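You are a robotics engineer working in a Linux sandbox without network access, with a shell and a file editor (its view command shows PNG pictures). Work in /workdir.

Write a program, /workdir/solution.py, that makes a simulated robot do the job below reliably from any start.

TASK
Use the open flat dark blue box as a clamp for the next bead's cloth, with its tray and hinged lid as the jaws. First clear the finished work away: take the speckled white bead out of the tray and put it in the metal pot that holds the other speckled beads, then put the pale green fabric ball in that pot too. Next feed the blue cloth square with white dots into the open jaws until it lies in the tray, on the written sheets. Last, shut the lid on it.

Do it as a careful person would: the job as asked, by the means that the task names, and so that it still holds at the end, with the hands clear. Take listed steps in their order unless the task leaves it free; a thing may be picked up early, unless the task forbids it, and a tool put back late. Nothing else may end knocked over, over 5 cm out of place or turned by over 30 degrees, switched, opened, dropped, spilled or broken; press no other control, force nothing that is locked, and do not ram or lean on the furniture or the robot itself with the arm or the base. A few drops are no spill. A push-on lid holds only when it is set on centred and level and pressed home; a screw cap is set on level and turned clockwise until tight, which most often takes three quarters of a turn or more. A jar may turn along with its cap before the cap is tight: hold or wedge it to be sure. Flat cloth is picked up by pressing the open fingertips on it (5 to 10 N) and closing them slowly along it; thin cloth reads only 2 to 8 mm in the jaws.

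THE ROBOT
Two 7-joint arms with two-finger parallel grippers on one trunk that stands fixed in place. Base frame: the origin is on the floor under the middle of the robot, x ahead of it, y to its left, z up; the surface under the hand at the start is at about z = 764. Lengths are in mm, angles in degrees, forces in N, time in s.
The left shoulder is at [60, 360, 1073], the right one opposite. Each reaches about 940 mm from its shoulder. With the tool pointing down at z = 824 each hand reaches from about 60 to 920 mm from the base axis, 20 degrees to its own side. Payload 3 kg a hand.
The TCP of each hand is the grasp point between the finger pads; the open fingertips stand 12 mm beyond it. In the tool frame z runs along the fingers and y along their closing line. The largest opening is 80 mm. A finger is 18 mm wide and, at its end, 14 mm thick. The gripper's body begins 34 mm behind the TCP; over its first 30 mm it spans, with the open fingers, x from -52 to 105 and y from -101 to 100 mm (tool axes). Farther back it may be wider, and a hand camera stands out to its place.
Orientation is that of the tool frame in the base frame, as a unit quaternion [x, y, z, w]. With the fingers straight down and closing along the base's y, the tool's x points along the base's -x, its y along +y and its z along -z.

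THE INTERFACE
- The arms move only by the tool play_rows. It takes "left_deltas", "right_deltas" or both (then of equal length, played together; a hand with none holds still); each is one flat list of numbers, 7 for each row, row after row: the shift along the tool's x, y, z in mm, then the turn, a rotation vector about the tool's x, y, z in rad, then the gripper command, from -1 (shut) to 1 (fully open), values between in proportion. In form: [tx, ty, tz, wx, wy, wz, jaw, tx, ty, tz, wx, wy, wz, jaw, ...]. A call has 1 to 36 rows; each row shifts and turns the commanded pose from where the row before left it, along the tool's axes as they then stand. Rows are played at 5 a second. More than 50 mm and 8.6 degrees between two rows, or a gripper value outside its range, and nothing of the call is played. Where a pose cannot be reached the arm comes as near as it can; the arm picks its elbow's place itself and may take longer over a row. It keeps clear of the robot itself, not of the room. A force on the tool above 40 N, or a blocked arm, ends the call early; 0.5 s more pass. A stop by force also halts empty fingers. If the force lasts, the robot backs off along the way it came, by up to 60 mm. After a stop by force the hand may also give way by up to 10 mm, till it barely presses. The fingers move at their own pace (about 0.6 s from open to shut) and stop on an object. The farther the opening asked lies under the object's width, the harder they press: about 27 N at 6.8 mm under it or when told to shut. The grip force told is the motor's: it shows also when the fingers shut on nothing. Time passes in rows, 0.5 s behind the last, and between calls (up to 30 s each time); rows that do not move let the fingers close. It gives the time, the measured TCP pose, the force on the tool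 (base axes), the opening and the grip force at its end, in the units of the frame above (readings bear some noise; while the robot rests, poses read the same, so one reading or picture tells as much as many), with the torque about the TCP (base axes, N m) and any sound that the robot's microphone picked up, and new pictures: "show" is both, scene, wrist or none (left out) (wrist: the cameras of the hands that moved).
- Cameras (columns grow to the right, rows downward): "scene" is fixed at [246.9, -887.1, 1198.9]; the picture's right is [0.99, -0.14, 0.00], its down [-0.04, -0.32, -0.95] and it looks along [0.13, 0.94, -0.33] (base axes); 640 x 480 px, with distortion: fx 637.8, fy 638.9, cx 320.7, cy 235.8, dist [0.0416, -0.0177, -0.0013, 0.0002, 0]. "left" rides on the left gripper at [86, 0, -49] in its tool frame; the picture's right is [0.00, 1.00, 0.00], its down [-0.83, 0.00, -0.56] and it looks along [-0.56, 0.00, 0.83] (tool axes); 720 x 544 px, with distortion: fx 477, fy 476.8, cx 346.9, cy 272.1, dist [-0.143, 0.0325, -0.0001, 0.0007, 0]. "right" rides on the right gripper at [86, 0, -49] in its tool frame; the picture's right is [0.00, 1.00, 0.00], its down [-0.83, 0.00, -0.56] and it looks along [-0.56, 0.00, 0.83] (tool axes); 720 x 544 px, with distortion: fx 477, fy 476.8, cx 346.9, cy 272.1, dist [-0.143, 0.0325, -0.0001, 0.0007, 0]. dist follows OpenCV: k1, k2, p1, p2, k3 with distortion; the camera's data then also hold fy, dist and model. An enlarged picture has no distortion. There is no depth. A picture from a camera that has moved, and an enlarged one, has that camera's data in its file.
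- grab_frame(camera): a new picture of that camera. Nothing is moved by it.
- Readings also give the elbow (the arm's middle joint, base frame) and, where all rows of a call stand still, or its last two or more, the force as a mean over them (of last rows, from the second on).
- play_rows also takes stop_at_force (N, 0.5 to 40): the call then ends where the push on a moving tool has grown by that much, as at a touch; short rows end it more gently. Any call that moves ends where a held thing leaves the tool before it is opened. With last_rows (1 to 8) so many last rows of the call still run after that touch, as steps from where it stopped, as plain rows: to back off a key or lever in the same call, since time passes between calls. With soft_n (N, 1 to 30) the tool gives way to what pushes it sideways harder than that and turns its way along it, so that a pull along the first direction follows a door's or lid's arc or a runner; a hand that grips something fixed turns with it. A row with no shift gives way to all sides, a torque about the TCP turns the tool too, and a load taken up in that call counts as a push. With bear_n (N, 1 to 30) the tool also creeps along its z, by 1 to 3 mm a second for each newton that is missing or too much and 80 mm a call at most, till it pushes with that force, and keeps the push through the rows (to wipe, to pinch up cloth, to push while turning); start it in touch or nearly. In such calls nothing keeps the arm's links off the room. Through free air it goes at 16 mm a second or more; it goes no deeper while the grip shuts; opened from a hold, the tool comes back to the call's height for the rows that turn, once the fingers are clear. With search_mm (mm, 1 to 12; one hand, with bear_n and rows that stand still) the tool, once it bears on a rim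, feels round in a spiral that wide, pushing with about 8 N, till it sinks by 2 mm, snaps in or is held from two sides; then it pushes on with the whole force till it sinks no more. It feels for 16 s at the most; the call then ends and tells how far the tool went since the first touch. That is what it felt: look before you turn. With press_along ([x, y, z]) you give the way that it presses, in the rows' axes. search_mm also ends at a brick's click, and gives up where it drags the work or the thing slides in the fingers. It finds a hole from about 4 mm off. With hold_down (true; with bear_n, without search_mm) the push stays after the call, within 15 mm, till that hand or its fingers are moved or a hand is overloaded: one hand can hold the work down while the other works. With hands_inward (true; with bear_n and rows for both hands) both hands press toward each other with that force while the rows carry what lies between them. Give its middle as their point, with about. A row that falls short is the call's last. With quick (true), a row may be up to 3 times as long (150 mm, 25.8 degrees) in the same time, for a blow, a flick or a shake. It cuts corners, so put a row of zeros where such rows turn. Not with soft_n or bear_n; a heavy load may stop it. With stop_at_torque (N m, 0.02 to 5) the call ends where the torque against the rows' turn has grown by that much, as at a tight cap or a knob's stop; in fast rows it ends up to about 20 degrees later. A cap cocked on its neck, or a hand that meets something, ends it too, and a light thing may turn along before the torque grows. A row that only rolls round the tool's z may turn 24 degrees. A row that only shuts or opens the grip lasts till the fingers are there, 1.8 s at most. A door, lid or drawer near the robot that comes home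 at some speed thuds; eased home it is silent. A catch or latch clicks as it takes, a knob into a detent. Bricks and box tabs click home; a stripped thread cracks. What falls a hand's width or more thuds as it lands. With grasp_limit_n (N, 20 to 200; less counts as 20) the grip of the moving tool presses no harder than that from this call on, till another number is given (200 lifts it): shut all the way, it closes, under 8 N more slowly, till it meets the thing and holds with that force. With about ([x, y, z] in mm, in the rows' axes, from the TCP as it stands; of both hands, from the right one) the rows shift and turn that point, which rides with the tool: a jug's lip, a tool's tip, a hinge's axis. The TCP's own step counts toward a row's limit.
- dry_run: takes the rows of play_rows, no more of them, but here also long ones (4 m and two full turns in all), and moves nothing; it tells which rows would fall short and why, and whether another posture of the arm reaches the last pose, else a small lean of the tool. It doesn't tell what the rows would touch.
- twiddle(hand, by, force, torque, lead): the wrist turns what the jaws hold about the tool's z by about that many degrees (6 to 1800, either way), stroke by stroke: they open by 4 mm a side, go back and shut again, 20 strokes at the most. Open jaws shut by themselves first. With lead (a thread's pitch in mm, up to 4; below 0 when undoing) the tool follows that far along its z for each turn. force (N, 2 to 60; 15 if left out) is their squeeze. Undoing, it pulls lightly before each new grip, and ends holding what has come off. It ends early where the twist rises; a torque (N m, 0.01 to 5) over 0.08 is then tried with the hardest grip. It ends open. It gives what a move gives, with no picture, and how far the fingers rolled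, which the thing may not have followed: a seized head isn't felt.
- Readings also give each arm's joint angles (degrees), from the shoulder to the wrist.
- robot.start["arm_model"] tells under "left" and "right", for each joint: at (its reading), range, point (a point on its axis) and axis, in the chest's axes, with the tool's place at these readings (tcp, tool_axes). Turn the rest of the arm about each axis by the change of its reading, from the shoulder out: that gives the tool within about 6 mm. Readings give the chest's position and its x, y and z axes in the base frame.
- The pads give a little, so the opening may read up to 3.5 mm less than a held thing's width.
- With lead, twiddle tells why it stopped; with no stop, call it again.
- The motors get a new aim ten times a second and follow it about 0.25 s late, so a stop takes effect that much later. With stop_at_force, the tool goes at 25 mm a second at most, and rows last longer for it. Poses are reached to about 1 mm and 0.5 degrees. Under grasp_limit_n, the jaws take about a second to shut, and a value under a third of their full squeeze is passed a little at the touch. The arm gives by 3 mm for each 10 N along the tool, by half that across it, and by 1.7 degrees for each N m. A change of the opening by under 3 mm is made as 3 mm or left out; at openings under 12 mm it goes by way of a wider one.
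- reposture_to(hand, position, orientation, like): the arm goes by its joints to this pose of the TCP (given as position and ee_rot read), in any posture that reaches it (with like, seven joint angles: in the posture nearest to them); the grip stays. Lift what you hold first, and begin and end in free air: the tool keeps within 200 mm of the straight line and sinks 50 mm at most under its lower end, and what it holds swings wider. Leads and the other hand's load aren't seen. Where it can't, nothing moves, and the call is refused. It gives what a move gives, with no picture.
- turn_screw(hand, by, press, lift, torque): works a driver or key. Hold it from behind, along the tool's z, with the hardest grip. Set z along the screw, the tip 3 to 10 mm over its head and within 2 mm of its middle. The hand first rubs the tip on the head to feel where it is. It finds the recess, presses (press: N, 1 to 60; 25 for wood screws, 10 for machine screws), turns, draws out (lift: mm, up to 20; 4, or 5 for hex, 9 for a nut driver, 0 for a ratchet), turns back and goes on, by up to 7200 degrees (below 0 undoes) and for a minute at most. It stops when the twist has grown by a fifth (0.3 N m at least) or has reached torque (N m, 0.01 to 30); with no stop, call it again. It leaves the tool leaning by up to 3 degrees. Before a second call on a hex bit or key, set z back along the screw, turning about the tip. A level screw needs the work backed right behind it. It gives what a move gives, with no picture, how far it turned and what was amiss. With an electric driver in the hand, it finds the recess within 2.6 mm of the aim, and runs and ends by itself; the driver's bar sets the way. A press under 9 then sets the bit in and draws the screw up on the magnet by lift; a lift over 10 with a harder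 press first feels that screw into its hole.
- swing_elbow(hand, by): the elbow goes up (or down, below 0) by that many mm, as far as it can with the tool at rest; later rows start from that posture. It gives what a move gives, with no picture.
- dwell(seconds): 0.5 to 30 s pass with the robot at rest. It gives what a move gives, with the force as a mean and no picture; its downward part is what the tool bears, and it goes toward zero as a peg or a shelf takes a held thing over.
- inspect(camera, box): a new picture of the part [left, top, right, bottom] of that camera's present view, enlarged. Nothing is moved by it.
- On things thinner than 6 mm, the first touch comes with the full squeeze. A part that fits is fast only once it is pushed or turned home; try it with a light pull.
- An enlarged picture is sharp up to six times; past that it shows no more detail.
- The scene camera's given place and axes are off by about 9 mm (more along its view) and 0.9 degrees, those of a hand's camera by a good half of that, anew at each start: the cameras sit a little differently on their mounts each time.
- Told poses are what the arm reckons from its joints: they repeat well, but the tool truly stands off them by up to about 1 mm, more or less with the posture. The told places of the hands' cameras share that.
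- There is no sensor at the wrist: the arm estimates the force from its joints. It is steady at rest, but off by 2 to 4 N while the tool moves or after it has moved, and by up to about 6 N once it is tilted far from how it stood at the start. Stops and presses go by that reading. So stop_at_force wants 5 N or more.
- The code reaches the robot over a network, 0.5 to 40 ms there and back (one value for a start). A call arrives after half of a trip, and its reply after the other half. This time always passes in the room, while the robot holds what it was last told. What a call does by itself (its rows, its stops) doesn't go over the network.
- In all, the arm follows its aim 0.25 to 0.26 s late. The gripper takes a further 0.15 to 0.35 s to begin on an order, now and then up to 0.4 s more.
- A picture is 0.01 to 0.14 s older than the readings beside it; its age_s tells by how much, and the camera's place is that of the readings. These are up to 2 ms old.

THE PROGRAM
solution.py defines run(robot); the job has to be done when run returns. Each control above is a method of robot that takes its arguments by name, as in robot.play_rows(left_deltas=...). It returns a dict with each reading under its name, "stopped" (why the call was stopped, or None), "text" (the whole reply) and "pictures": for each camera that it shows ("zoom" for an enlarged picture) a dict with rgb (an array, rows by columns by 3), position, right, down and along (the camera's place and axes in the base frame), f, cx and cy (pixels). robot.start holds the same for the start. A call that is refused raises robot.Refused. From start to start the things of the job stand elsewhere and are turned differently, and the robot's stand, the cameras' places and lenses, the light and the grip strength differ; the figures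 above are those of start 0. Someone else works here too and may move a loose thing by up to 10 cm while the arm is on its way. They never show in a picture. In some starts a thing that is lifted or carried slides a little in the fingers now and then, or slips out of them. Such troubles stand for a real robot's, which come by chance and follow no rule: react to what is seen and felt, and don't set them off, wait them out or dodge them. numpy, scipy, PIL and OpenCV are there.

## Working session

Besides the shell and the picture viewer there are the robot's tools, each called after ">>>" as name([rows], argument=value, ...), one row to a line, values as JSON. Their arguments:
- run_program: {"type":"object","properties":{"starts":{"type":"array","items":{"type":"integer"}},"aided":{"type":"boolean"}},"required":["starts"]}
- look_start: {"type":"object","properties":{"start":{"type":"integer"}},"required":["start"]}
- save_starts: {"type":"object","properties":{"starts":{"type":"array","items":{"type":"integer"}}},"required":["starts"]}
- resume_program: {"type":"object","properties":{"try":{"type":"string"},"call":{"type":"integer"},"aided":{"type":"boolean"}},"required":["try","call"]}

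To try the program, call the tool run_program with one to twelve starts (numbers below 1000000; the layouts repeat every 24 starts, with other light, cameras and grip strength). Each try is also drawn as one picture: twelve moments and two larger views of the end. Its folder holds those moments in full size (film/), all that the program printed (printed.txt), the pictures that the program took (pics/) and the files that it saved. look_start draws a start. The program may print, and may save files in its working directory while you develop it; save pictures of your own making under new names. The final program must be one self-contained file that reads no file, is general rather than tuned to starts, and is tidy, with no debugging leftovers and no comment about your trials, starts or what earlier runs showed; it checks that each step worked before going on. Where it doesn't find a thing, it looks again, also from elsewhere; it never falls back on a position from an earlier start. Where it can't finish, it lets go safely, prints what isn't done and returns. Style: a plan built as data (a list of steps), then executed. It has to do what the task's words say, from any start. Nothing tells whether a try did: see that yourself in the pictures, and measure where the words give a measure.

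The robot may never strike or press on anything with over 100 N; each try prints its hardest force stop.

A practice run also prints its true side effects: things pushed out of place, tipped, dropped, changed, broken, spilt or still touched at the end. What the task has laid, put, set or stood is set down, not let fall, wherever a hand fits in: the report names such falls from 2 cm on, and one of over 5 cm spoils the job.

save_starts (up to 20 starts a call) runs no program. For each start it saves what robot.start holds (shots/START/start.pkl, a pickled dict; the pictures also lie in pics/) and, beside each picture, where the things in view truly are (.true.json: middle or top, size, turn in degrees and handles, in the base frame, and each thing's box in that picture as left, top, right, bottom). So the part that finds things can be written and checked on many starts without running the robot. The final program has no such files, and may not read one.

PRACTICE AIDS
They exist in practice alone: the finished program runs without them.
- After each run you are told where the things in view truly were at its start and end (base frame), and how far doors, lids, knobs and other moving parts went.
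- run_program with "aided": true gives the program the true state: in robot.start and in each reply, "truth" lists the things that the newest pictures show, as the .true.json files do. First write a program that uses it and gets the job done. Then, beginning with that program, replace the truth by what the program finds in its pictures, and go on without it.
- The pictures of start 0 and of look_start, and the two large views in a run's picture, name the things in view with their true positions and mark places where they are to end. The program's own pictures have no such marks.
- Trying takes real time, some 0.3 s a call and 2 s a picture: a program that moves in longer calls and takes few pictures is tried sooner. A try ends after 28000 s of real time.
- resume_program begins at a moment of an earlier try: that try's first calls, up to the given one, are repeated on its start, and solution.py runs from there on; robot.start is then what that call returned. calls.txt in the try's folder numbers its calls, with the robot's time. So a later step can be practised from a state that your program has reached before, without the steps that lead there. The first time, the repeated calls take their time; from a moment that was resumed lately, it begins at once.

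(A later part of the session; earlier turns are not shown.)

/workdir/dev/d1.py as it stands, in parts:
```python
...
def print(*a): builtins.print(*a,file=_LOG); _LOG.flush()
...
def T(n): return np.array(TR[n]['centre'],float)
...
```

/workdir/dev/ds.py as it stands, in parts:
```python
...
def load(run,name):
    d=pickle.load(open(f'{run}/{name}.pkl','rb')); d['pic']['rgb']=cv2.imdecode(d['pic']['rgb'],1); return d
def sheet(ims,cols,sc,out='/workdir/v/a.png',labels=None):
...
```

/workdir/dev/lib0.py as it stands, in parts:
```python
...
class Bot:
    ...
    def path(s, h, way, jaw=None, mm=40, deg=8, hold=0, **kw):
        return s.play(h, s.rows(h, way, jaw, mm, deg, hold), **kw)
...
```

View /workdir/v/a.png

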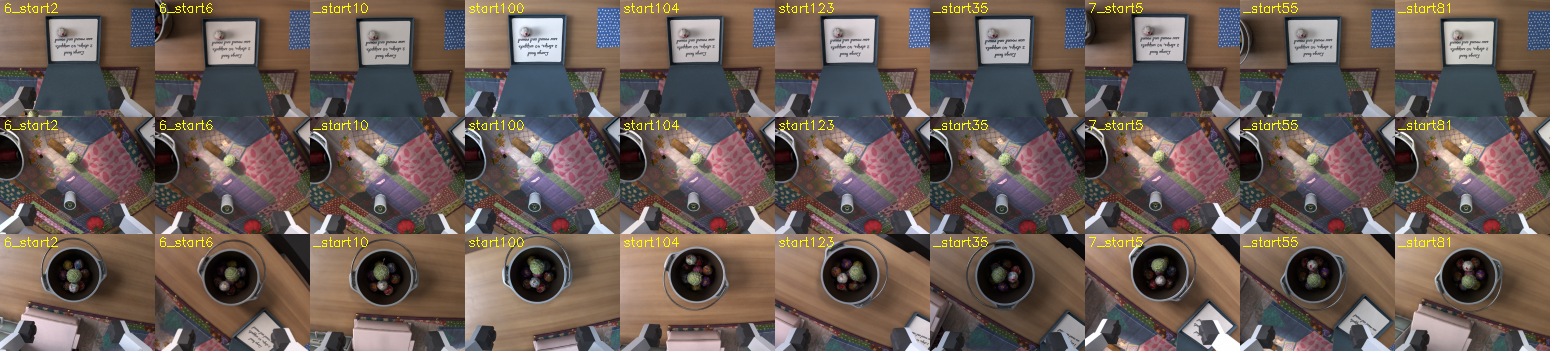

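View /workdir/v/b.png

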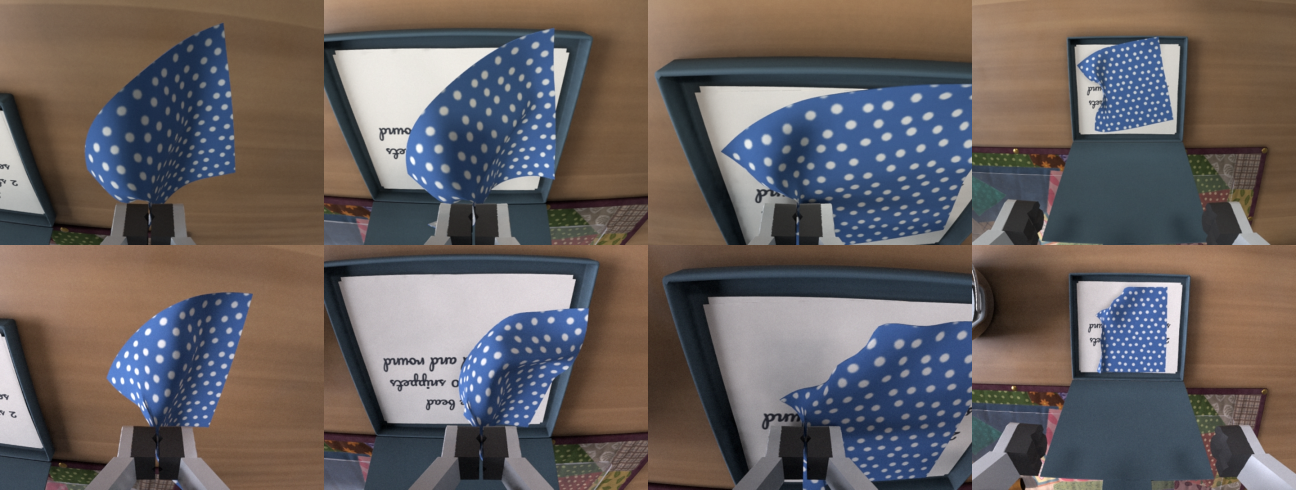

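```bash
cd /workdir; ls; ls dev runs; cat dev/m1_motion.py
```

```text
dev
mont.py
pics
pp.sh
res.sh
runs
shots
solution.py
start0
summ.py
v
dev:
d1.py
ds.py
e1.py
e10.py
e11.py
e12.py
e13.py
e2.py
e3.py
e4.py
e5.py
e6.py
e7.py
e8.py
e9.py
kin.py
lib0.py
lib1.py
m1_motion.py
t.py

runs:
002_start0
003_start0
004_start0
005_start0
006_start0
007_start1
007_start3
007_start4
007_start8
008_start1
009_start1
010_start1
010_start3
010_start4
011_start1
011_start3
011_start4
011_start8
012_start1
012_start3
012_start4
012_start8
013_start123
013_start27
013_start3
013_start51
013_start75
013_start99
014_start123
014_start27
014_start3
014_start51
014_start75
014_start99
015_start27
015_start3
015_start51
015_start75
016_start0
016_start2
016_start6
017_start10
017_start100
017_start104
017_start123
017_start35
017_start5
017_start55
017_start81
import cv2
import numpy as np
from scipy.optimize import least_squares
from scipy.spatial.transform import Rotation

UP = np.array([0.0, 0.0, 1.0])
TIP = 12.0                  # the fingertips stand this far beyond the TCP
WRIST_RANGE = (238, 690)    # shoulder-to-wrist distances at which the arm is at ease
SHOULDERS = {"left": np.array([60.0, 360, 1073]), "right": np.array([60.0, -360, 1073])}


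class Trouble(Exception):
    """A step did not go as meant; it may be tried again."""


def turn(axis, degrees):
    return Rotation.from_rotvec(np.radians(degrees) * np.asarray(axis, float))


def tool(yaw=0.0, tilt=0.0):
    """Fingers down, turned by yaw; a tilt makes the hand's camera look more steeply down."""
    return turn(UP, yaw) * Rotation.from_quat([0, 1, 0, 0]) * turn([0, 1, 0], tilt)


def at(point, z):
    return np.array([point[0], point[1], z], float)


def heading(degrees):
    return turn(UP, degrees).apply([1.0, 0, 0])


def bearing(vector):
    return np.degrees(np.arctan2(vector[1], vector[0]))


def apart(a, b):
    """Distance as seen from above."""
    return np.hypot(a[0] - b[0], a[1] - b[1])


class Arm:
    """Moves one hand through poses in the base frame."""

    def __init__(self, robot, hand):
        self.robot, self.hand, self.reading = robot, hand, robot.start
        self.shoulder = SHOULDERS[hand]
        self.jaw = self.gap

    @property
    def position(self):
        return np.array(self.reading[self.hand + "_position"], float)

    @property
    def rotation(self):
        return Rotation.from_quat(self.reading[self.hand + "_ee_rot"])

    @property
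    def gap(self):
        return self.reading[self.hand + "_finger_gap"]

    def outward(self, point):
        return bearing(np.asarray(point) - self.shoulder)

    def at_ease(self, point, rotation):
        along = rotation.apply(UP)
        flange = np.asarray(point) - 207 * along - self.shoulder
        across = flange - (flange @ along) * along
        wrist = flange - 88 * across / np.linalg.norm(across)
        return WRIST_RANGE[0] <= np.linalg.norm(wrist) <= WRIST_RANGE[1]

    def leaned(self, point, rotation):
        """The pose, leaning to or from the shoulder as little as the arm's reach asks."""
        for lean in sorted(range(-40, 41), key=abs):
            candidate = turn(heading(self.outward(point) + 90), lean) * rotation
            if self.at_ease(point, candidate):
                return np.array(point, float), candidate
        raise Trouble(f"{np.round(point)} is out of reach")

    def play(self, rows, **options):
        """Plays the rows and returns why they were stopped, or None."""
        for first in range(0, len(rows), 36):
            deltas = np.ravel(rows[first:first + 36]).tolist()
            self.reading = self.robot.play_rows(**{self.hand + "_deltas": deltas}, **options)
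            if self.reading["stopped"]:
                break
        return self.reading["stopped"]

    def rows(self, poses, step):
        point, rotation, rows = self.position, self.rotation, []
        for goal, goal_rotation in poses:
            goal_rotation = rotation if goal_rotation is None else goal_rotation
            shift, twist = goal - point, (rotation.inv() * goal_rotation).as_rotvec()
            count = int(max(np.linalg.norm(shift) / step, np.linalg.norm(twist) / 0.14)) + 1
            for i in range(count):
                axes = rotation * Rotation.from_rotvec(twist * i / count)
                rows.append([*axes.inv().apply(shift / count), *twist / count, self.command])
            point, rotation = goal, goal_rotation
        return rows

    @property
    def command(self):
        return float(np.clip(self.jaw / 40 - 1, -1, 1))

    def move(self, *poses, step=40, jaw=None, **options):
        """Goes through (point, rotation) poses; a rotation of None keeps the one before."""
        self.jaw = self.jaw if jaw is None else jaw
        stopped = self.play(self.rows(poses, step), **options)
        if stopped or np.linalg.norm(self.position - poses[-1][0]) > 10:
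            raise Trouble(stopped or f"{np.round(poses[-1][0])} was not reached")

    def rise(self, z, step=40, jaw=None):
        if self.position[2] < z - 1:
            self.move(self.leaned(at(self.position, z), self.rotation), step=step, jaw=jaw)

    def feel(self, point, step=4, force=5):
        """Goes slowly toward the point; tells whether it touched something on the way."""
        return bool(self.play(self.rows([(point, None)], step), stop_at_force=force))

    def grip(self, jaw, rows=2, **options):
        self.jaw = jaw
        return self.play([[0, 0, 0, 0, 0, 0, self.command]] * rows, **options)

    def pressing(self, force):
        return {"bear_n": force, "press_along": self.rotation.inv().apply(-UP).tolist()}
```

```bash
cd /workdir; cat dev/d1.py; cat dev/ds.py; cat res.sh
```

```text
import pickle, os, builtins
_LOG=open('log.txt','w')
def print(*a): builtins.print(*a,file=_LOG); _LOG.flush()
np.set_printoptions(precision=1,suppress=True)
BEAD,POT,BALL,CLOTH,BOX,LID='finished fabric bead','pot of finished beads','fabric ball','patchwork square','flat box for recipe sheets','lid of the recipe box'
TR={}
def note(rep):
    for t in rep.get('truth') or []:
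        if t['name']==BEAD and BEAD in TR and np.linalg.norm(np.array(t['centre'])-TR[BEAD]['centre'])>10: continue
        TR[t['name']]=t
def T(n): return np.array(TR[n]['centre'],float)
def snap(arm,name):
    rep=arm.robot.grab_frame(camera=arm.hand); note(rep)
    p=dict(rep['pictures'][arm.hand]); p['rgb']=cv2.imencode('.png',p['rgb'])[1]
    pickle.dump({'pic':p,'truth':dict(TR),'all':rep.get('truth'),'pos':arm.position,'quat':arm.rotation.as_quat(),'gap':arm.gap},open(name+'.pkl','wb'))
    print(name,arm.position,arm.reading['right_joint angles'])
def viewpose(arm,target,yaw=0,height=200,tilt=20):
    R=tool(yaw,tilt); ray=R.apply([-0.42,0,0.907]); cam=R.apply([86,0,-49])
    eye=np.array(target)+ray*(height+cam[2])/ray[2]
    return arm.leaned(eye-cam,R)
SURVEY=[((345,-280,1080),0,22),((540,-220,1080),45,10),((540,20,1080),0,5),((370,90,1070),0,22),((470,200,1080),90,5)]
def run(robot):
    note(robot.start)
    L,A=Arm(robot,'left'),Arm(robot,'right')
    L.move((np.array([350,600,1100.]),tool()))
    for i,(p,yaw,tilt) in enumerate(SURVEY):
        A.move(A.leaned(p,tool(yaw,tilt))); snap(A,f'survey{i}')
    bead,pot,ball,box,c=T(BEAD),T(POT),T(BALL),T(BOX),T(CLOTH); Y=box[1]
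    A.move(viewpose(A,box,0)); snap(A,'box')
    A.move((at(bead,850),tool(30)),jaw=56); snap(A,'beadhover')
    A.move((at(bead,781),None),step=15); A.grip(0,grasp_limit_n=20); print('RES bead',A.gap)
    def topot(name,z,open_to):
        A.rise(z,25); yaw=A.outward(pot)
        p,R=viewpose(A,at(pot,800),yaw,z-800+30); A.move((at(p,max(p[2],z)),R)); snap(A,name+'pot')
        A.move(A.leaned(at(pot,z),tool(yaw)),A.leaned(at(pot,845),tool(yaw))); snap(A,name+'low')
        A.feel(at(pot,778)); print('RES put',A.position); A.grip(open_to); A.move((at(pot,860),None),step=20)
        A.move(viewpose(A,at(pot,800),yaw,160),jaw=80); snap(A,name+'done')
    topot('bead',900,34)
    A.rise(980); A.move(viewpose(A,ball,45,200,10)); snap(A,'ball')
    A.move((at(ball,940),tool(90)),(at(ball,860),None),jaw=64); snap(A,'ballhover')
    A.move((at(ball,786),None),step=15); A.grip(0,grasp_limit_n=20); print('RES ball',A.gap)
    topot('ball',950,44)
    A.move(viewpose(A,box,0)); snap(A,'box2')
    A.move(viewpose(A,c,0,160,10)); snap(A,'cloth')
    d=31;g=41; p=c+turn(UP,4).apply([0,-55+d-g/2,0])
    A.move((at(p,850),tool(4)),jaw=g); snap(A,'clothhover')
    A.move((at(p,782),None)); A.feel(at(p,766),2); A.grip(g,4,**A.pressing(9)); z=A.position[2]
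    A.grip(0,2,grasp_limit_n=200,**A.pressing(9)); print('RES pinch',A.gap,z)
    if A.gap>0.8:
        x=box[0]+3; H=z+58
        A.move((at(p+[0,-12,0],H),None),step=8); snap(A,'lifted')
        A.move((np.array([x,Y+120,H]),tool()),(np.array([x,Y+15,H]),None),step=12); snap(A,'over')
        A.move((np.array([x,Y-31,z+9]),None),step=10); snap(A,'laid')
        A.grip(16); A.rise(z+40,8)
    A.rise(900,jaw=80); A.move(viewpose(A,box,0)); snap(A,'box3'); t=TR[CLOTH]; print('RES cloth',t['centre'],t['own_corners'],t['top_z'],t['lies_open'])
    H=np.array(TR[LID]['pivot'])
    def lp(th,g,s):
        E=H+140*np.array([-np.cos(np.radians(th)),0,np.sin(np.radians(th))]); R=turn([0,1,0],-np.clip(90-th,0,30))*tool(90)
        return E-R.apply([0,g/2,12-s]),R
    A.move(lp(110,0,-45),jaw=40); snap(A,'lidhover'); A.move(lp(110,0,16),step=10)
    A.move(*[lp(th,20,17) for th in np.arange(105,54,-5)],jaw=20); snap(A,'lid55'); A.grip(70)
    A.move(*[lp(th,70,np.interp(th,[6,40],[10,15])) for th in np.arange(40,5,-4)])
    A.move((A.position+[-20,0,0],None),step=3); A.move((A.position+[-15,0,40],None),(at(box,900),tool(45)),viewpose(A,box,0),jaw=80); snap(A,'shut')
import pickle,cv2,numpy as np,glob
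np.set_printoptions(precision=1,suppress=True,linewidth=170)
def load(run,name):
    d=pickle.load(open(f'{run}/{name}.pkl','rb')); d['pic']['rgb']=cv2.imdecode(d['pic']['rgb'],1); return d
def sheet(ims,cols,sc,out='/workdir/v/a.png',labels=None):
    ims=[cv2.resize(np.ascontiguousarray(i if i.ndim==3 else np.dstack([i]*3)).astype(np.uint8),None,fx=sc,fy=sc,interpolation=cv2.INTER_AREA) for i in ims]
    H=max(i.shape[0] for i in ims);W=max(i.shape[1] for i in ims);rows=(len(ims)+cols-1)//cols
    M=np.zeros((rows*H,cols*W,3),np.uint8)
    for k,i in enumerate(ims):
        r,c=divmod(k,cols); M[r*H:r*H+i.shape[0],c*W:c*W+i.shape[1]]=i
        if labels: cv2.putText(M,str(labels[k]),(c*W+3,r*H+12),0,0.42,(255,255,0),1)
    cv2.imwrite(out,M[...,::-1])
#!/bin/bash
for r in $(ls -d runs/$1_* | sort -V); do echo == $r; grep -E 'RES' $r/log.txt | sed -e 's/gf.* z [0-9.]*//' -e 's/\.0\([],]\)/\1/g' -e 's/^RES //'; grep -h 'stop=[^N]' $r/log.txt | grep -v 'as much as' | sed 's/.*stop=//' | cut -c1-80 | sort | uniq -c; done
```

```bash
cd /workdir/dev; cat > t.py <<'E'
from ds import *
r='../runs/017_start5'
names=['survey0','survey1','survey2','survey3','survey4','box']
sheet([load(r,n)['pic']['rgb'] for n in names],3,0.85,labels=names)
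d=load(r,'survey4')
print({k:v for k,v in d['pic'].items() if k!='rgb'})
for k,v in d['truth'].items(): print(k,{a:b for a,b in v.items() if a not in('name','box')})
E
python t.py
```

```text
{'position': array([ 472. ,  117.8, 1135.9]), 'right': array([-1., -0.,  0.]), 'down': array([0. , 0.9, 0.5]), 'along': array([-0. ,  0.5, -0.9]), 'f': 477.0, 'cx': 346.9, 'cy': 272.1, 'fy': 476.8, 'dist': array([-0.1,  0. , -0. ,  0. ,  0. ]), 'model': 'radial', 'age_s': 0.043}
finished fabric bead {'centre': [388.0, 91.0, 777.0], 'size': [26.0, 26.0, 25.0], 'yaw': -91.0, 'tilt': 12, 'foot_top_z': [761.0, 792.0]}
pot of finished beads {'centre': [374.0, -109.0, 790.0], 'size': [122.0, 148.0, 61.0], 'yaw': 177.0, 'tilt': 0, 'foot_top_z': [760.0, 821.0]}
fabric ball {'centre': [655.0, -19.0, 781.0], 'size': [34.0, 36.0, 30.0], 'yaw': -90.0, 'tilt': 0, 'foot_top_z': [766.0, 796.0]}
patchwork square {'centre': [370.0, 340.0, 760.0], 'corners': [[429.0, 289.0, 760.0], [421.0, 399.0, 760.0], [311.0, 391.0, 760.0], [319.0, 281.0, 760.0]], 'top_z': 760.0, 'own_corners': [[311.0, 391.0, 760.0], [319.0, 281.0, 760.0], [429.0, 289.0, 760.0], [421.0, 399.0, 760.0]], 'lies_open': 1.0}
flat box for recipe sheets {'centre': [410.0, 120.0, 766.0], 'size': [148.0, 135.0, 12.0], 'yaw': -90.0, 'tilt': 0, 'foot_top_z': [760.0, 772.0]}
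lid of the recipe box {'centre': [502.0, 120.0, 837.0], 'handles': [[526.0, 120.0, 904.0]], 'moves': 'turns', 'axis': [0.0, 1.0, 0.0], 'pivot': [478.0, 120.0, 772.0], 'now': 110.0, 'shut_open': [0.0, 110.0]}
bail of the pot of finished beads {'centre': [323.0, -106.0, 822.0], 'handles': [[296.0, -105.0, 822.0]], 'moves': 'turns', 'axis': [0.05, 1.0, 0.0], 'pivot': [382.0, -109.0, 819.0], 'now': -0.0, 'shut_open': [0.0, 165.0]}
stray fabric scrap {'centre': [710.0, 26.0, 766.0], 'corners': [[728.0, 20.0, 766.0], [699.0, 31.0, 766.0], [696.0, 25.0, 766.0], [728.0, 20.0, 766.0]], 'top_z': 766.0, 'own_corners': [[699.0, 31.0, 766.0], [696.0, 25.0, 766.0], [728.0, 20.0, 766.0], [717.0, 30.0, 766.0]], 'lies_open': 1.0}
leather thimble {'centre': [666.0, -75.0, 772.0], 'size': [46.0, 25.0, 12.0], 'yaw': -82.0, 'tilt': 0, 'foot_top_z': [766.0, 778.0]}
sewing box lid {'centre': [642.0, -331.0, 813.0], 'handles': [[558.0, -249.0, 815.0]], 'moves': 'turns', 'axis': [1.0, -0.01, 0.0], 'pivot': [641.0, -408.0, 807.0], 'now': -0.0, 'shut_open': [0.0, 93.0]}
fabric scrap {'centre': [681.0, -119.0, 766.0], 'corners': [[686.0, -119.0, 766.0], [682.0, -115.0, 766.0], [677.0, -118.0, 766.0], [677.0, -122.0, 766.0]], 'top_z': 766.0, 'own_corners': [[677.0, -118.0, 766.0], [677.0, -122.0, 766.0], [686.0, -119.0, 766.0], [682.0, -115.0, 766.0]], 'lies_open': 1.0}
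sewing box {'centre': [642.0, -331.0, 785.0], 'size': [169.0, 270.0, 43.0], 'yaw': -91.0, 'tilt': 0, 'foot_top_z': [764.0, 807.0]}
bail of the small aluminium pot {'centre': [775.0, -206.0, 828.0], 'handles': [[778.0, -233.0, 828.0]], 'moves': 'turns', 'axis': [-1.0, -0.09, 0.0], 'pivot': [770.0, -147.0, 825.0], 'now': -0.0, 'shut_open': [0.0, 165.0]}
frosted craft mat {'centre': [685.0, 50.0, 765.0], 'size': [457.0, 305.0, 2.0], 'yaw': -90.0, 'tilt': 0, 'foot_top_z': [764.0, 766.0]}
recipe sheet {'centre': [410.0, 120.0, 764.0], 'corners': [[466.0, 54.0, 764.0], [469.0, 184.0, 764.0], [354.0, 186.0, 764.0], [351.0, 56.0, 764.0]], 'top_z': 764.0, 'own_corners': [[354.0, 186.0, 764.0], [351.0, 56.0, 764.0], [466.0, 54.0, 764.0], [469.0, 184.0, 764.0]], 'lies_open': 1.0}
thread spool {'centre': [757.0, 69.0, 791.0], 'size': [36.0, 35.0, 50.0], 'yaw': 134.0, 'tilt': 0, 'foot_top_z': [766.0, 816.0]}
glass-headed pin {'centre': [761.0, 233.0, 809.0], 'size': [36.0, 4.0, 4.0], 'yaw': -47.0, 'tilt': 70, 'foot_top_z': [792.0, 827.0]}
long darning needle {'centre': [762.0, 199.0, 817.0], 'size': [60.0, 1.0, 1.0], 'yaw': 56.0, 'tilt': 70, 'foot_top_z': [789.0, 845.0]}
pincushion {'centre': [775.0, 218.0, 788.0], 'size': [67.0, 66.0, 44.0], 'yaw': -90.0, 'tilt': 0, 'foot_top_z': [766.0, 810.0]}
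```

View /workdir/v/a.png

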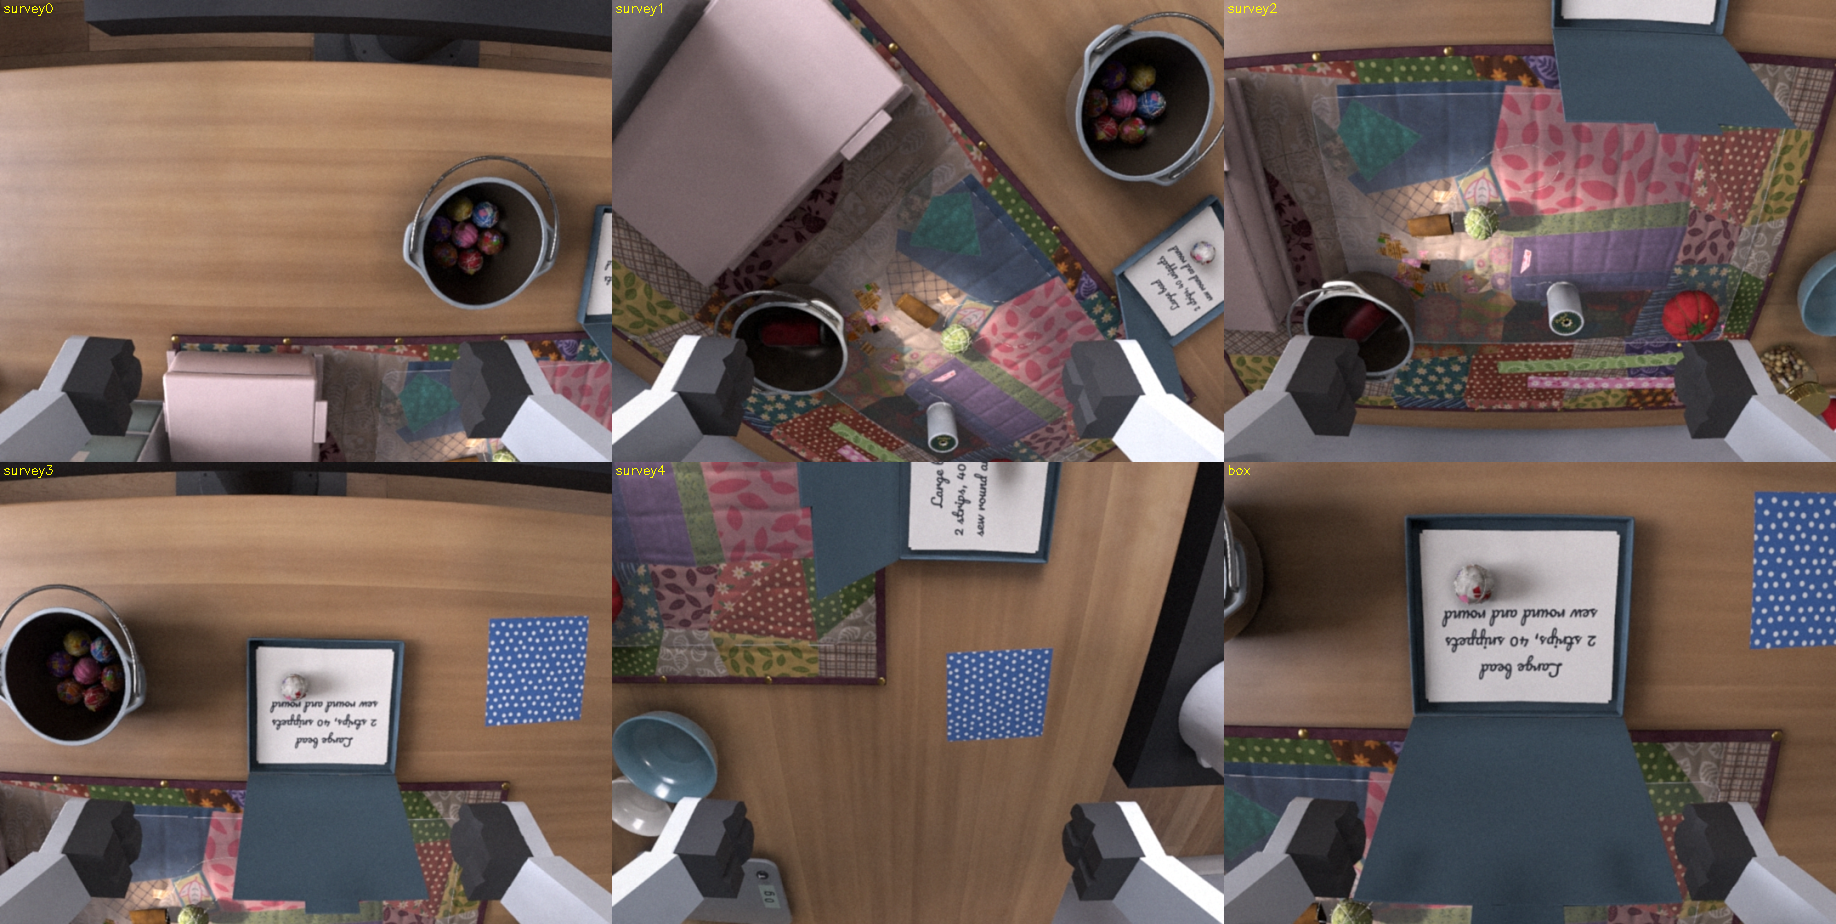

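```bash
cd /workdir/dev; cat > m2_camera.py <<'E'


class View:
    """A picture of the hand's camera, with the correction of the camera's mount applied."""

    def __init__(self, picture, mount=np.zeros(6)):
        self.picture, self.rgb = picture, picture["rgb"]
        told = np.array([picture["right"], picture["down"], picture["along"]], float)
        self.eye = np.array(picture["position"], float) + mount[:3] @ told
        self.axes = Rotation.from_rotvec(np.radians(mount[3:])).as_matrix() @ told
        self.lens = np.array([[picture["f"], 0, picture["cx"]], [0, picture["fy"], picture["cy"]], [0, 0, 1]])
        self.dist = np.array(picture["dist"], float)

    def pixels(self, points):
        local = (np.asarray(points, float) - self.eye) @ self.axes.T
        depth = np.maximum(local[..., 2], 1)
        x, y = np.clip(local[..., 0] / depth, -1.2, 1.2), np.clip(local[..., 1] / depth, -1.2, 1.2)
        k1, k2, p1, p2, k3 = self.dist
        r2 = x * x + y * y
        radial = 1 + r2 * (k1 + r2 * (k2 + r2 * k3))
        u = x * radial + 2 * p1 * x * y + p2 * (r2 + 2 * x * x)
        v = y * radial + 2 * p2 * x * y + p1 * (r2 + 2 * y * y)
        return np.stack([u, v], -1) * np.diag(self.lens)[:2] + self.lens[:2, 2]

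    def rays(self, pixels):
        flat = cv2.undistortPoints(np.reshape(pixels, (-1, 1, 2)).astype(float), self.lens, self.dist)[:, 0]
        rays = np.column_stack([flat, np.ones(len(flat))]) @ self.axes
        return rays / np.linalg.norm(rays, axis=1, keepdims=True)

    def lowered(self, points, z):
        """Where the lines of sight through the points meet the level z."""
        rays = np.asarray(points, float) - self.eye
        return self.eye + rays * (z - self.eye[2]) / rays[..., 2:]


class Chart:
    """What a view shows of the level z, as seen from straight above: columns along x, rows along y."""

    def __init__(self, view, z, middle=None, reach=400, scale=1.0):
        middle = view.lowered(view.eye + view.axes[2], z) if middle is None else middle
        self.view, self.z, self.scale = view, z, scale
        self.corner = np.array(middle[:2], float) - reach
        steps = np.arange(int(2 * reach * scale))
        pixels = view.pixels(self.points(np.stack(np.meshgrid(steps, steps), -1))).astype(np.float32)
        height, width = view.rgb.shape[:2]
        u, v = pixels[..., 0], pixels[..., 1]
        self.seen = (u > 1) & (u < width - 2) & (v > 1) & (v < FINGER_ROW * height)
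        self.rgb = cv2.remap(view.rgb, u, v, cv2.INTER_LINEAR, borderMode=cv2.BORDER_REPLICATE)

    def points(self, cells):
        flat = self.corner + np.asarray(cells, float) / self.scale
        return np.concatenate([flat, np.full(flat.shape[:-1] + (1,), float(self.z))], -1)

    def cells(self, points):
        return (np.asarray(points, float)[..., :2] - self.corner) * self.scale


def shared_marks(views, z):
    """Pixels of the same marks in two views, as (first view, second view, pixels, pixels)."""
    sift, marks, pairs = cv2.SIFT_create(2500, contrastThreshold=0.025), [], []
    for view in views:
        chart = Chart(view, z, scale=1.2)
        inside = cv2.erode(chart.seen.astype(np.uint8), np.ones((11, 11)))
        keys, looks = sift.detectAndCompute(cv2.cvtColor(chart.rgb, cv2.COLOR_RGB2GRAY), inside)
        marks.append((chart.points(np.reshape([key.pt for key in keys], (-1, 2))), looks))
    for i, j in combinations(range(len(views)), 2):
        (here, these), (there, those) = marks[i], marks[j]
        if min(len(here), len(there)) < 10:
            continue
        near = (cdist(here, there) < 35).astype(np.uint8)
        found = cv2.BFMatcher().knnMatch(these, those, 2, near)
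        good = [m[0] for m in found if len(m) == 2 and m[0].distance < min(0.6 * m[1].distance, 220)]
        if len(good) >= 8:
            pairs.append((i, j, views[i].pixels(here[[m.queryIdx for m in good]]),
                          views[j].pixels(there[[m.trainIdx for m in good]])))
    return pairs


def crossings(views, pairs):
    """Where the paired lines of sight come closest, and by how much they miss each other."""
    points, misses = [], []
    for i, j, first, second in pairs:
        a, b, base = views[i].rays(first), views[j].rays(second), views[j].eye - views[i].eye
        normal = np.cross(a, b)
        size = np.linalg.norm(normal, axis=1)
        points.append(views[i].eye + a * (np.sum(np.cross(base, b) * normal, 1) / size ** 2)[:, None])
        misses.append(normal @ base / size)
    return np.concatenate(points), np.concatenate(misses)
E
cat > pre.py <<'E'
from ds import *
from itertools import combinations
from scipy.spatial.distance import cdist
exec(open('/workdir/dev/m1_motion.py').read())
FINGER_ROW=0.72
exec(open('/workdir/dev/m2_camera.py').read())
RUNS=sorted(glob.glob('/workdir/runs/017_*'))+sorted(glob.glob('/workdir/runs/016_*'))
BEADN,POTN,BALLN,CLOTHN,BOXN,LIDN='finished fabric bead','pot of finished beads','fabric ball','patchwork square','flat box for recipe sheets','lid of the recipe box'
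E
cat > t.py <<'E'
from pre import *
import time
np.set_printoptions(precision=2)
for r in RUNS:
    t=time.time()
    pics=[load(r,n)['pic'] for n in ['survey0','survey1','survey2','survey3','survey4','box']]
    if r==RUNS[0]: print(pics[1]['right'].tolist(),pics[1]['position'].tolist(),pics[1]['dist'].tolist())
    pairs=shared_marks([View(p) for p in pics],764)
    def res(m):
        P,e=crossings([View(p,m) for p in pics],pairs)
        return np.concatenate([e/0.3,m/[4,4,4,.4,.4,.4]])
    f=least_squares(res,np.zeros(6),loss='soft_l1'); f=least_squares(res,f.x,loss='cauchy')
    P,e=crossings([View(p,f.x) for p in pics],pairs)
    sd=np.sqrt(np.diag(np.linalg.inv(f.jac.T@f.jac)))
    ok=abs(e)<0.6
    print(r[-9:],f.x,'sd',sd,len(e),'med',np.median(abs(e)).round(2),'z',np.percentile(P[ok,2],[10,25,50,75,90]).round(1),round(time.time()-t,1))
print([(i,j,len(a)) for i,j,a,b in pairs])
E
python t.py
```

```text
[-0.7082, 0.706, -0.0029] [487.8, -274.0, 1142.3] [-0.143, 0.0325, -0.0001, 0.0007, 0.0]
7_start10 [ 0.49 -3.83 -0.15  0.05  0.05 -0.38] sd [0.06 0.1  0.15 0.01 0.01 0.  ] 1728 med 0.1 z [761.5 761.8 763.8 765.3 766.5] 1.6
_start100 [ 3.94  1.65  1.24 -0.06 -0.35  0.27] sd [0.09 0.07 0.13 0.01 0.01 0.  ] 1952 med 0.12 z [761.2 761.5 763.2 765.3 767.5] 1.4
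_start104 [-3.65 -0.15 -6.3   0.37  0.15 -0.13] sd [0.09 0.08 0.17 0.01 0.01 0.01] 2019 med 0.14 z [760.8 761.  763.  765.3 767.5] 1.6
_start123 [-0.65 -1.67  1.99  0.11 -0.1  -0.1 ] sd [0.09 0.07 0.15 0.01 0.01 0.  ] 2057 med 0.16 z [760.4 760.8 763.6 765.3 766.1] 1.4
7_start35 [ 0.43 -6.49 11.09  0.51 -0.01  0.18] sd [0.08 0.17 0.33 0.01 0.01 0.01] 1497 med 0.18 z [756.7 757.3 757.9 760.7 764.2] 1.5
17_start5 [-0.18  6.03 -0.01 -0.07 -0.23  0.49] sd [0.07 0.1  0.17 0.01 0.01 0.01] 1815 med 0.14 z [761.1 761.5 763.  765.4 766.7] 1.4
7_start55 [ 2.84 -0.63 -5.05 -0.01 -0.13 -0.25] sd [0.06 0.1  0.16 0.01 0.01 0.01] 1754 med 0.12 z [760.1 760.7 763.  764.8 765.4] 1.5
7_start81 [ 3.51 -6.16 -0.53  0.08  0.23  0.29] sd [0.06 0.13 0.17 0.01 0.01 0.01] 1549 med 0.1 z [756.7 757.5 760.8 762.2 763.4] 1.3
16_start0 [ 3.73 -0.98  8.06  0.44  0.28  0.32] sd [0.06 0.12 0.12 0.01 0.01 0.01] 1846 med 0.14 z [758.  759.4 762.1 763.5 764.7] 1.5
16_start2 [ 4.19  2.2  -9.39  0.06  0.31 -0.25] sd [0.07 0.08 0.09 0.01 0.01 0.  ] 1897 med 0.13 z [760.3 760.8 762.4 763.5 764.8] 1.5
16_start6 [-3.29 -3.61 -2.66  0.07  0.02 -0.36] sd [0.08 0.1  0.11 0.01 0.01 0.  ] 1589 med 0.14 z [759.9 760.4 761.8 764.  765.3] 1.4
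[(0, 1, 88), (0, 2, 52), (0, 3, 43), (0, 5, 15), (1, 2, 116), (1, 3, 80), (1, 5, 40), (2, 3, 43), (2, 4, 167), (2, 5, 40), (3, 4, 342), (3, 5, 369), (4, 5, 194)]
```

```bash
cd /workdir/dev; cat >> pre.py <<'E'
import os
def mount_of(r):
    fn=r+'/mount.npy'
    if os.path.exists(fn): return np.load(fn)
    pics=[load(r,n)['pic'] for n in ['survey0','survey1','survey2','survey3','survey4','box']]
    pairs=shared_marks([View(p) for p in pics],764)
    def res(m):
        P,e=crossings([View(p,m) for p in pics],pairs)
        return np.concatenate([e/0.3,m/[4,4,4,.4,.4,.4]])
    f=least_squares(res,np.zeros(6),loss='soft_l1'); f=least_squares(res,f.x,loss='cauchy')
    np.save(fn,f.x); return f.x
def getview(r,n):
    d=load(r,n); return View(d['pic'],mount_of(r)),{k:v for k,v in d['truth'].items()}
E
cat > t.py <<'E'
from pre import *
np.set_printoptions(precision=2)
def col(v,P,pc=50):
    px=v.pixels(P).round().astype(int); c=v.rgb[px[:,1].clip(0,543),px[:,0].clip(0,719)].astype(float)
    o=np.argsort(c.sum(1)); k=int(len(o)*pc/100); c=c[o[max(0,k-len(o)//10):k+len(o)//10+1]].mean(0)
    return f'{c[1]:3.0f} {np.log(c[0]/c[1]):+.2f} {np.log(c[2]/c[1]):+.2f}'
g=np.stack(np.meshgrid(np.linspace(-1,1,25),np.linspace(-1,1,25),[0]),-1).reshape(-1,3)
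print('          f   | sheet | cloth | lid | wood | ball | bead')
for r in RUNS:
    v,T=getview(r,'box'); B=np.array(T[BOXN]['centre'])
    s=[col(v,B+g*45,70)]
    v2,T2=getview(r,'cloth'); s.append(col(v2,np.array(T2[CLOTHN]['centre'])+g*40,40))
    s.append(col(v,np.array(T[LIDN]['centre'])+g*[0,40,0])); s.append(col(v,B+[-60,120,-6]+g*15))
    v3,T3=getview(r,'ball'); s.append(col(v3,np.array(T3[BALLN]['centre'])+g*10)); s.append(col(v,np.array(T[BEADN]['centre'])+g*8,60))
    print(r[-9:],v.picture['f'],v.picture['cx'],' | '.join(s))
E
python t.py
```

```text
          f   | sheet | cloth | lid | wood | ball | bead
7_start10 477.0 346.9 174 +0.03 -0.02 |  63 -0.39 +0.46 |  67 -0.22 +0.12 |  83 +0.29 -0.32 | 194 -0.09 -0.31 | 139 +0.05 -0.04
_start100 477.0 346.9 233 -0.04 +0.06 |  97 -0.45 +0.52 |  86 -0.28 +0.20 | 116 +0.21 -0.21 | 210 -0.14 -0.27 | 173 -0.01 +0.04
_start104 477.0 346.9 190 +0.04 +0.01 |  88 -0.37 +0.47 |  66 -0.20 +0.15 | 101 +0.29 -0.28 | 210 -0.04 -0.32 | 143 +0.14 +0.03
_start123 477.0 346.9 201 +0.03 +0.03 |  80 -0.37 +0.49 |  79 -0.20 +0.16 | 114 +0.29 -0.27 | 205 -0.06 -0.32 | 154 +0.05 +0.01
7_start35 477.0 346.9 186 +0.01 +0.02 |  62 -0.44 +0.51 |  72 -0.22 +0.14 |  90 +0.27 -0.27 | 190 -0.10 -0.35 | 144 +0.02 +0.02
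17_start5 477.0 346.9 192 +0.03 +0.02 |  86 -0.38 +0.49 |  68 -0.21 +0.15 |  98 +0.29 -0.27 | 192 -0.04 -0.39 | 144 +0.05 +0.00
7_start55 477.0 346.9 184 -0.00 +0.01 |  66 -0.44 +0.50 |  71 -0.22 +0.14 |  96 +0.25 -0.27 | 193 -0.06 -0.35 | 142 +0.02 -0.00
7_start81 477.0 346.9 203 +0.01 -0.03 |  75 -0.42 +0.45 |  75 -0.23 +0.10 |  85 +0.25 -0.31 | 221 -0.06 -0.38 | 167 +0.03 -0.05
16_start0 477.0 346.9 166 +0.04 -0.06 |  52 -0.42 +0.45 |  61 -0.18 +0.06 |  68 +0.30 -0.37 | 168 -0.09 -0.41 | 134 +0.06 -0.08
16_start2 477.0 346.9 187 +0.02 +0.00 |  65 -0.41 +0.48 |  72 -0.20 +0.11 |  82 +0.29 -0.31 | 190 -0.05 -0.39 | 144 +0.06 -0.01
16_start6 477.0 346.9 183 +0.07 -0.03 |  74 -0.33 +0.44 |  65 -0.17 +0.11 |  89 +0.33 -0.33 | 191 -0.03 -0.34 | 152 +0.09 -0.04
```

```bash
cd /workdir/dev; cat > t.py <<'E'
from pre import *
np.set_printoptions(precision=3)
for r in RUNS:
    s=[]
    for n in ['survey0','survey1','survey3','box']:
        im=load(r,n)['pic']['rgb'].astype(float)
        p=np.concatenate([im[495:530,5:45].reshape(-1,3),im[495:530,-55:-15].reshape(-1,3)])
        p=p[(p.max(1)<250)&(p.min(1)>60)]
        c=np.median(np.log(p/p[:,1:2]),0); s.append(f'{np.median(p[:,1]):3.0f} {c[0]:+.2f} {c[2]:+.2f}')
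    pics=[load(r,n)['pic'] for n in ['survey0','survey1','survey2','survey3','survey4','box']]
    pairs=shared_marks([View(p) for p in pics],764)
    def mk(p,m):
        q=dict(p); q['f']=p['f']*(1+m[6]/100); q['fy']=p['fy']*(1+m[6]/100); q['cx']+=m[7]; q['cy']+=m[8]; q['dist']=np.array(p['dist'])+[m[9]/100,0,0,0,0]
        return View(q,m[:6])
    def res(m):
        P,e=crossings([mk(p,m) for p in pics],pairs)
        return np.concatenate([e/0.3,m/[4,4,4,.4,.4,.4,1,3,3,1]])
    f=least_squares(res,np.zeros(10),loss='soft_l1'); f=least_squares(res,f.x,loss='cauchy')
    P,e=crossings([mk(p,f.x) for p in pics],pairs); ok=abs(e)<.6
    print(r[-9:],' | '.join(s),f.x.round(2),np.median(abs(e)).round(2),np.percentile(P[ok,2],[10,25,50,75,90]).round(1))
E
python t.py
```

```text
7_start10 110 +0.07 +0.02 | 138 +0.01 +0.05 |  86 +0.27 -0.30 |  96 +0.12 -0.02 [ 0.44 -3.73 -0.15 -0.03  0.01 -0.38  0.    0.38 -0.45  0.13] 0.09 [761.3 761.6 763.4 765.1 766.2]
_start100 132 -0.07 +0.12 |  84 +0.19 -0.18 | 107 -0.06 +0.11 | 132 -0.06 +0.11 [ 3.85  2.2  -1.6   0.05 -0.37  0.26  0.49  0.13  1.07  0.04] 0.1 [762.7 763.1 764.3 766.5 768.5]
_start104 163 +0.01 +0.05 | 216 +0.03 +0.01 | 147 +0.01 +0.06 | 144 +0.02 +0.05 [-3.47 -0.89 -2.94 -0.01  0.13 -0.1  -0.51  0.39 -3.34  0.12] 0.12 [758.7 759.  761.4 763.7 765.5]
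_start123 140 +0.01 +0.06 | 117 +0.01 +0.05 | 108 +0.14 -0.01 | 119 +0.12 +0.02 [ 0.35 -2.54  3.59  0.02 -0.05 -0.08 -0.41  0.6  -2.15 -0.41] 0.11 [761.7 761.9 764.7 766.2 767. ]
7_start35 106 +0.00 +0.06 | 117 -0.03 +0.11 |  88 +0.24 -0.26 |  89 +0.11 -0.01 [-1.93 -4.71  0.26  0.95  0.05  0.07  1.66 -3.16  3.6  -0.13] 0.11 [764.3 764.9 765.3 768.1 771.5]
17_start5 175 +0.01 +0.07 | 100 +0.00 +0.08 | 175 +0.01 +0.06 | 153 +0.01 +0.06 [-0.2   6.17 -1.43 -0.04 -0.32  0.49  0.2   0.78 -0.13 -0.09] 0.12 [762.6 762.9 764.1 766.6 767.7]
7_start55 128 -0.02 +0.06 |  81 -0.02 +0.05 | 154 -0.01 +0.03 | 115 +0.02 +0.02 [ 2.62 -0.44 -6.27  0.12 -0.11 -0.26  0.22 -0.41  1.03 -0.07] 0.11 [760.8 761.4 763.6 765.3 766.1]
7_start81 151 +0.28 +0.00 |  80 -0.03 +0.06 |  97 +0.17 -0.05 |  99 +0.12 -0.06 [ 3.86 -7.04 -1.23  0.22  0.29  0.32  0.12 -0.27 -0.26 -0.34] 0.11 [758.1 758.5 761.5 763.  763.8]
16_start0  95 +0.04 -0.01 | 137 -0.01 +0.02 | 145 +0.03 -0.04 | 140 +0.03 -0.04 [ 3.48 -0.29  8.05  0.36  0.27  0.3  -0.12 -0.14  0.26  0.28] 0.13 [758.7 759.6 761.8 763.3 764.7]
16_start2 138 +0.03 +0.04 | 104 -0.02 +0.07 | 145 +0.03 -0.01 | 154 +0.03 +0.01 [  4.33   2.42 -10.11   0.15   0.21  -0.24   0.09   1.02   0.81   0.03] 0.12 [760.7 761.3 762.8 764.  765.3]
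16_start6  87 +0.05 +0.01 | 115 +0.07 +0.03 | 148 +0.05 +0.01 |  91 +0.15 -0.03 [-2.94 -3.8  -2.17 -0.02 -0.09 -0.35 -0.07  1.28 -1.04 -0.07] 0.13 [760.1 760.4 761.8 763.9 765.3]
```

```bash
cd /workdir/dev; cat > t.py <<'E'
from pre import *
ims=[]
for n,key in [('survey3',BEADN),('box',BEADN),('beadhover',BEADN),('survey2',BALLN),('ball',BALLN),('ballhover',BALLN)]:
    for r in RUNS:
        v,T=getview(r,n); c=np.array(T[key]['centre'])
        ch=Chart(v,c[2],c,40,2); im=ch.rgb.copy(); im[~ch.seen]//=2; im[79:82,79:82]=(255,0,255); ims.append(im)
sheet(ims,11,1)
E
python t.py
```

```text
(no output)
```

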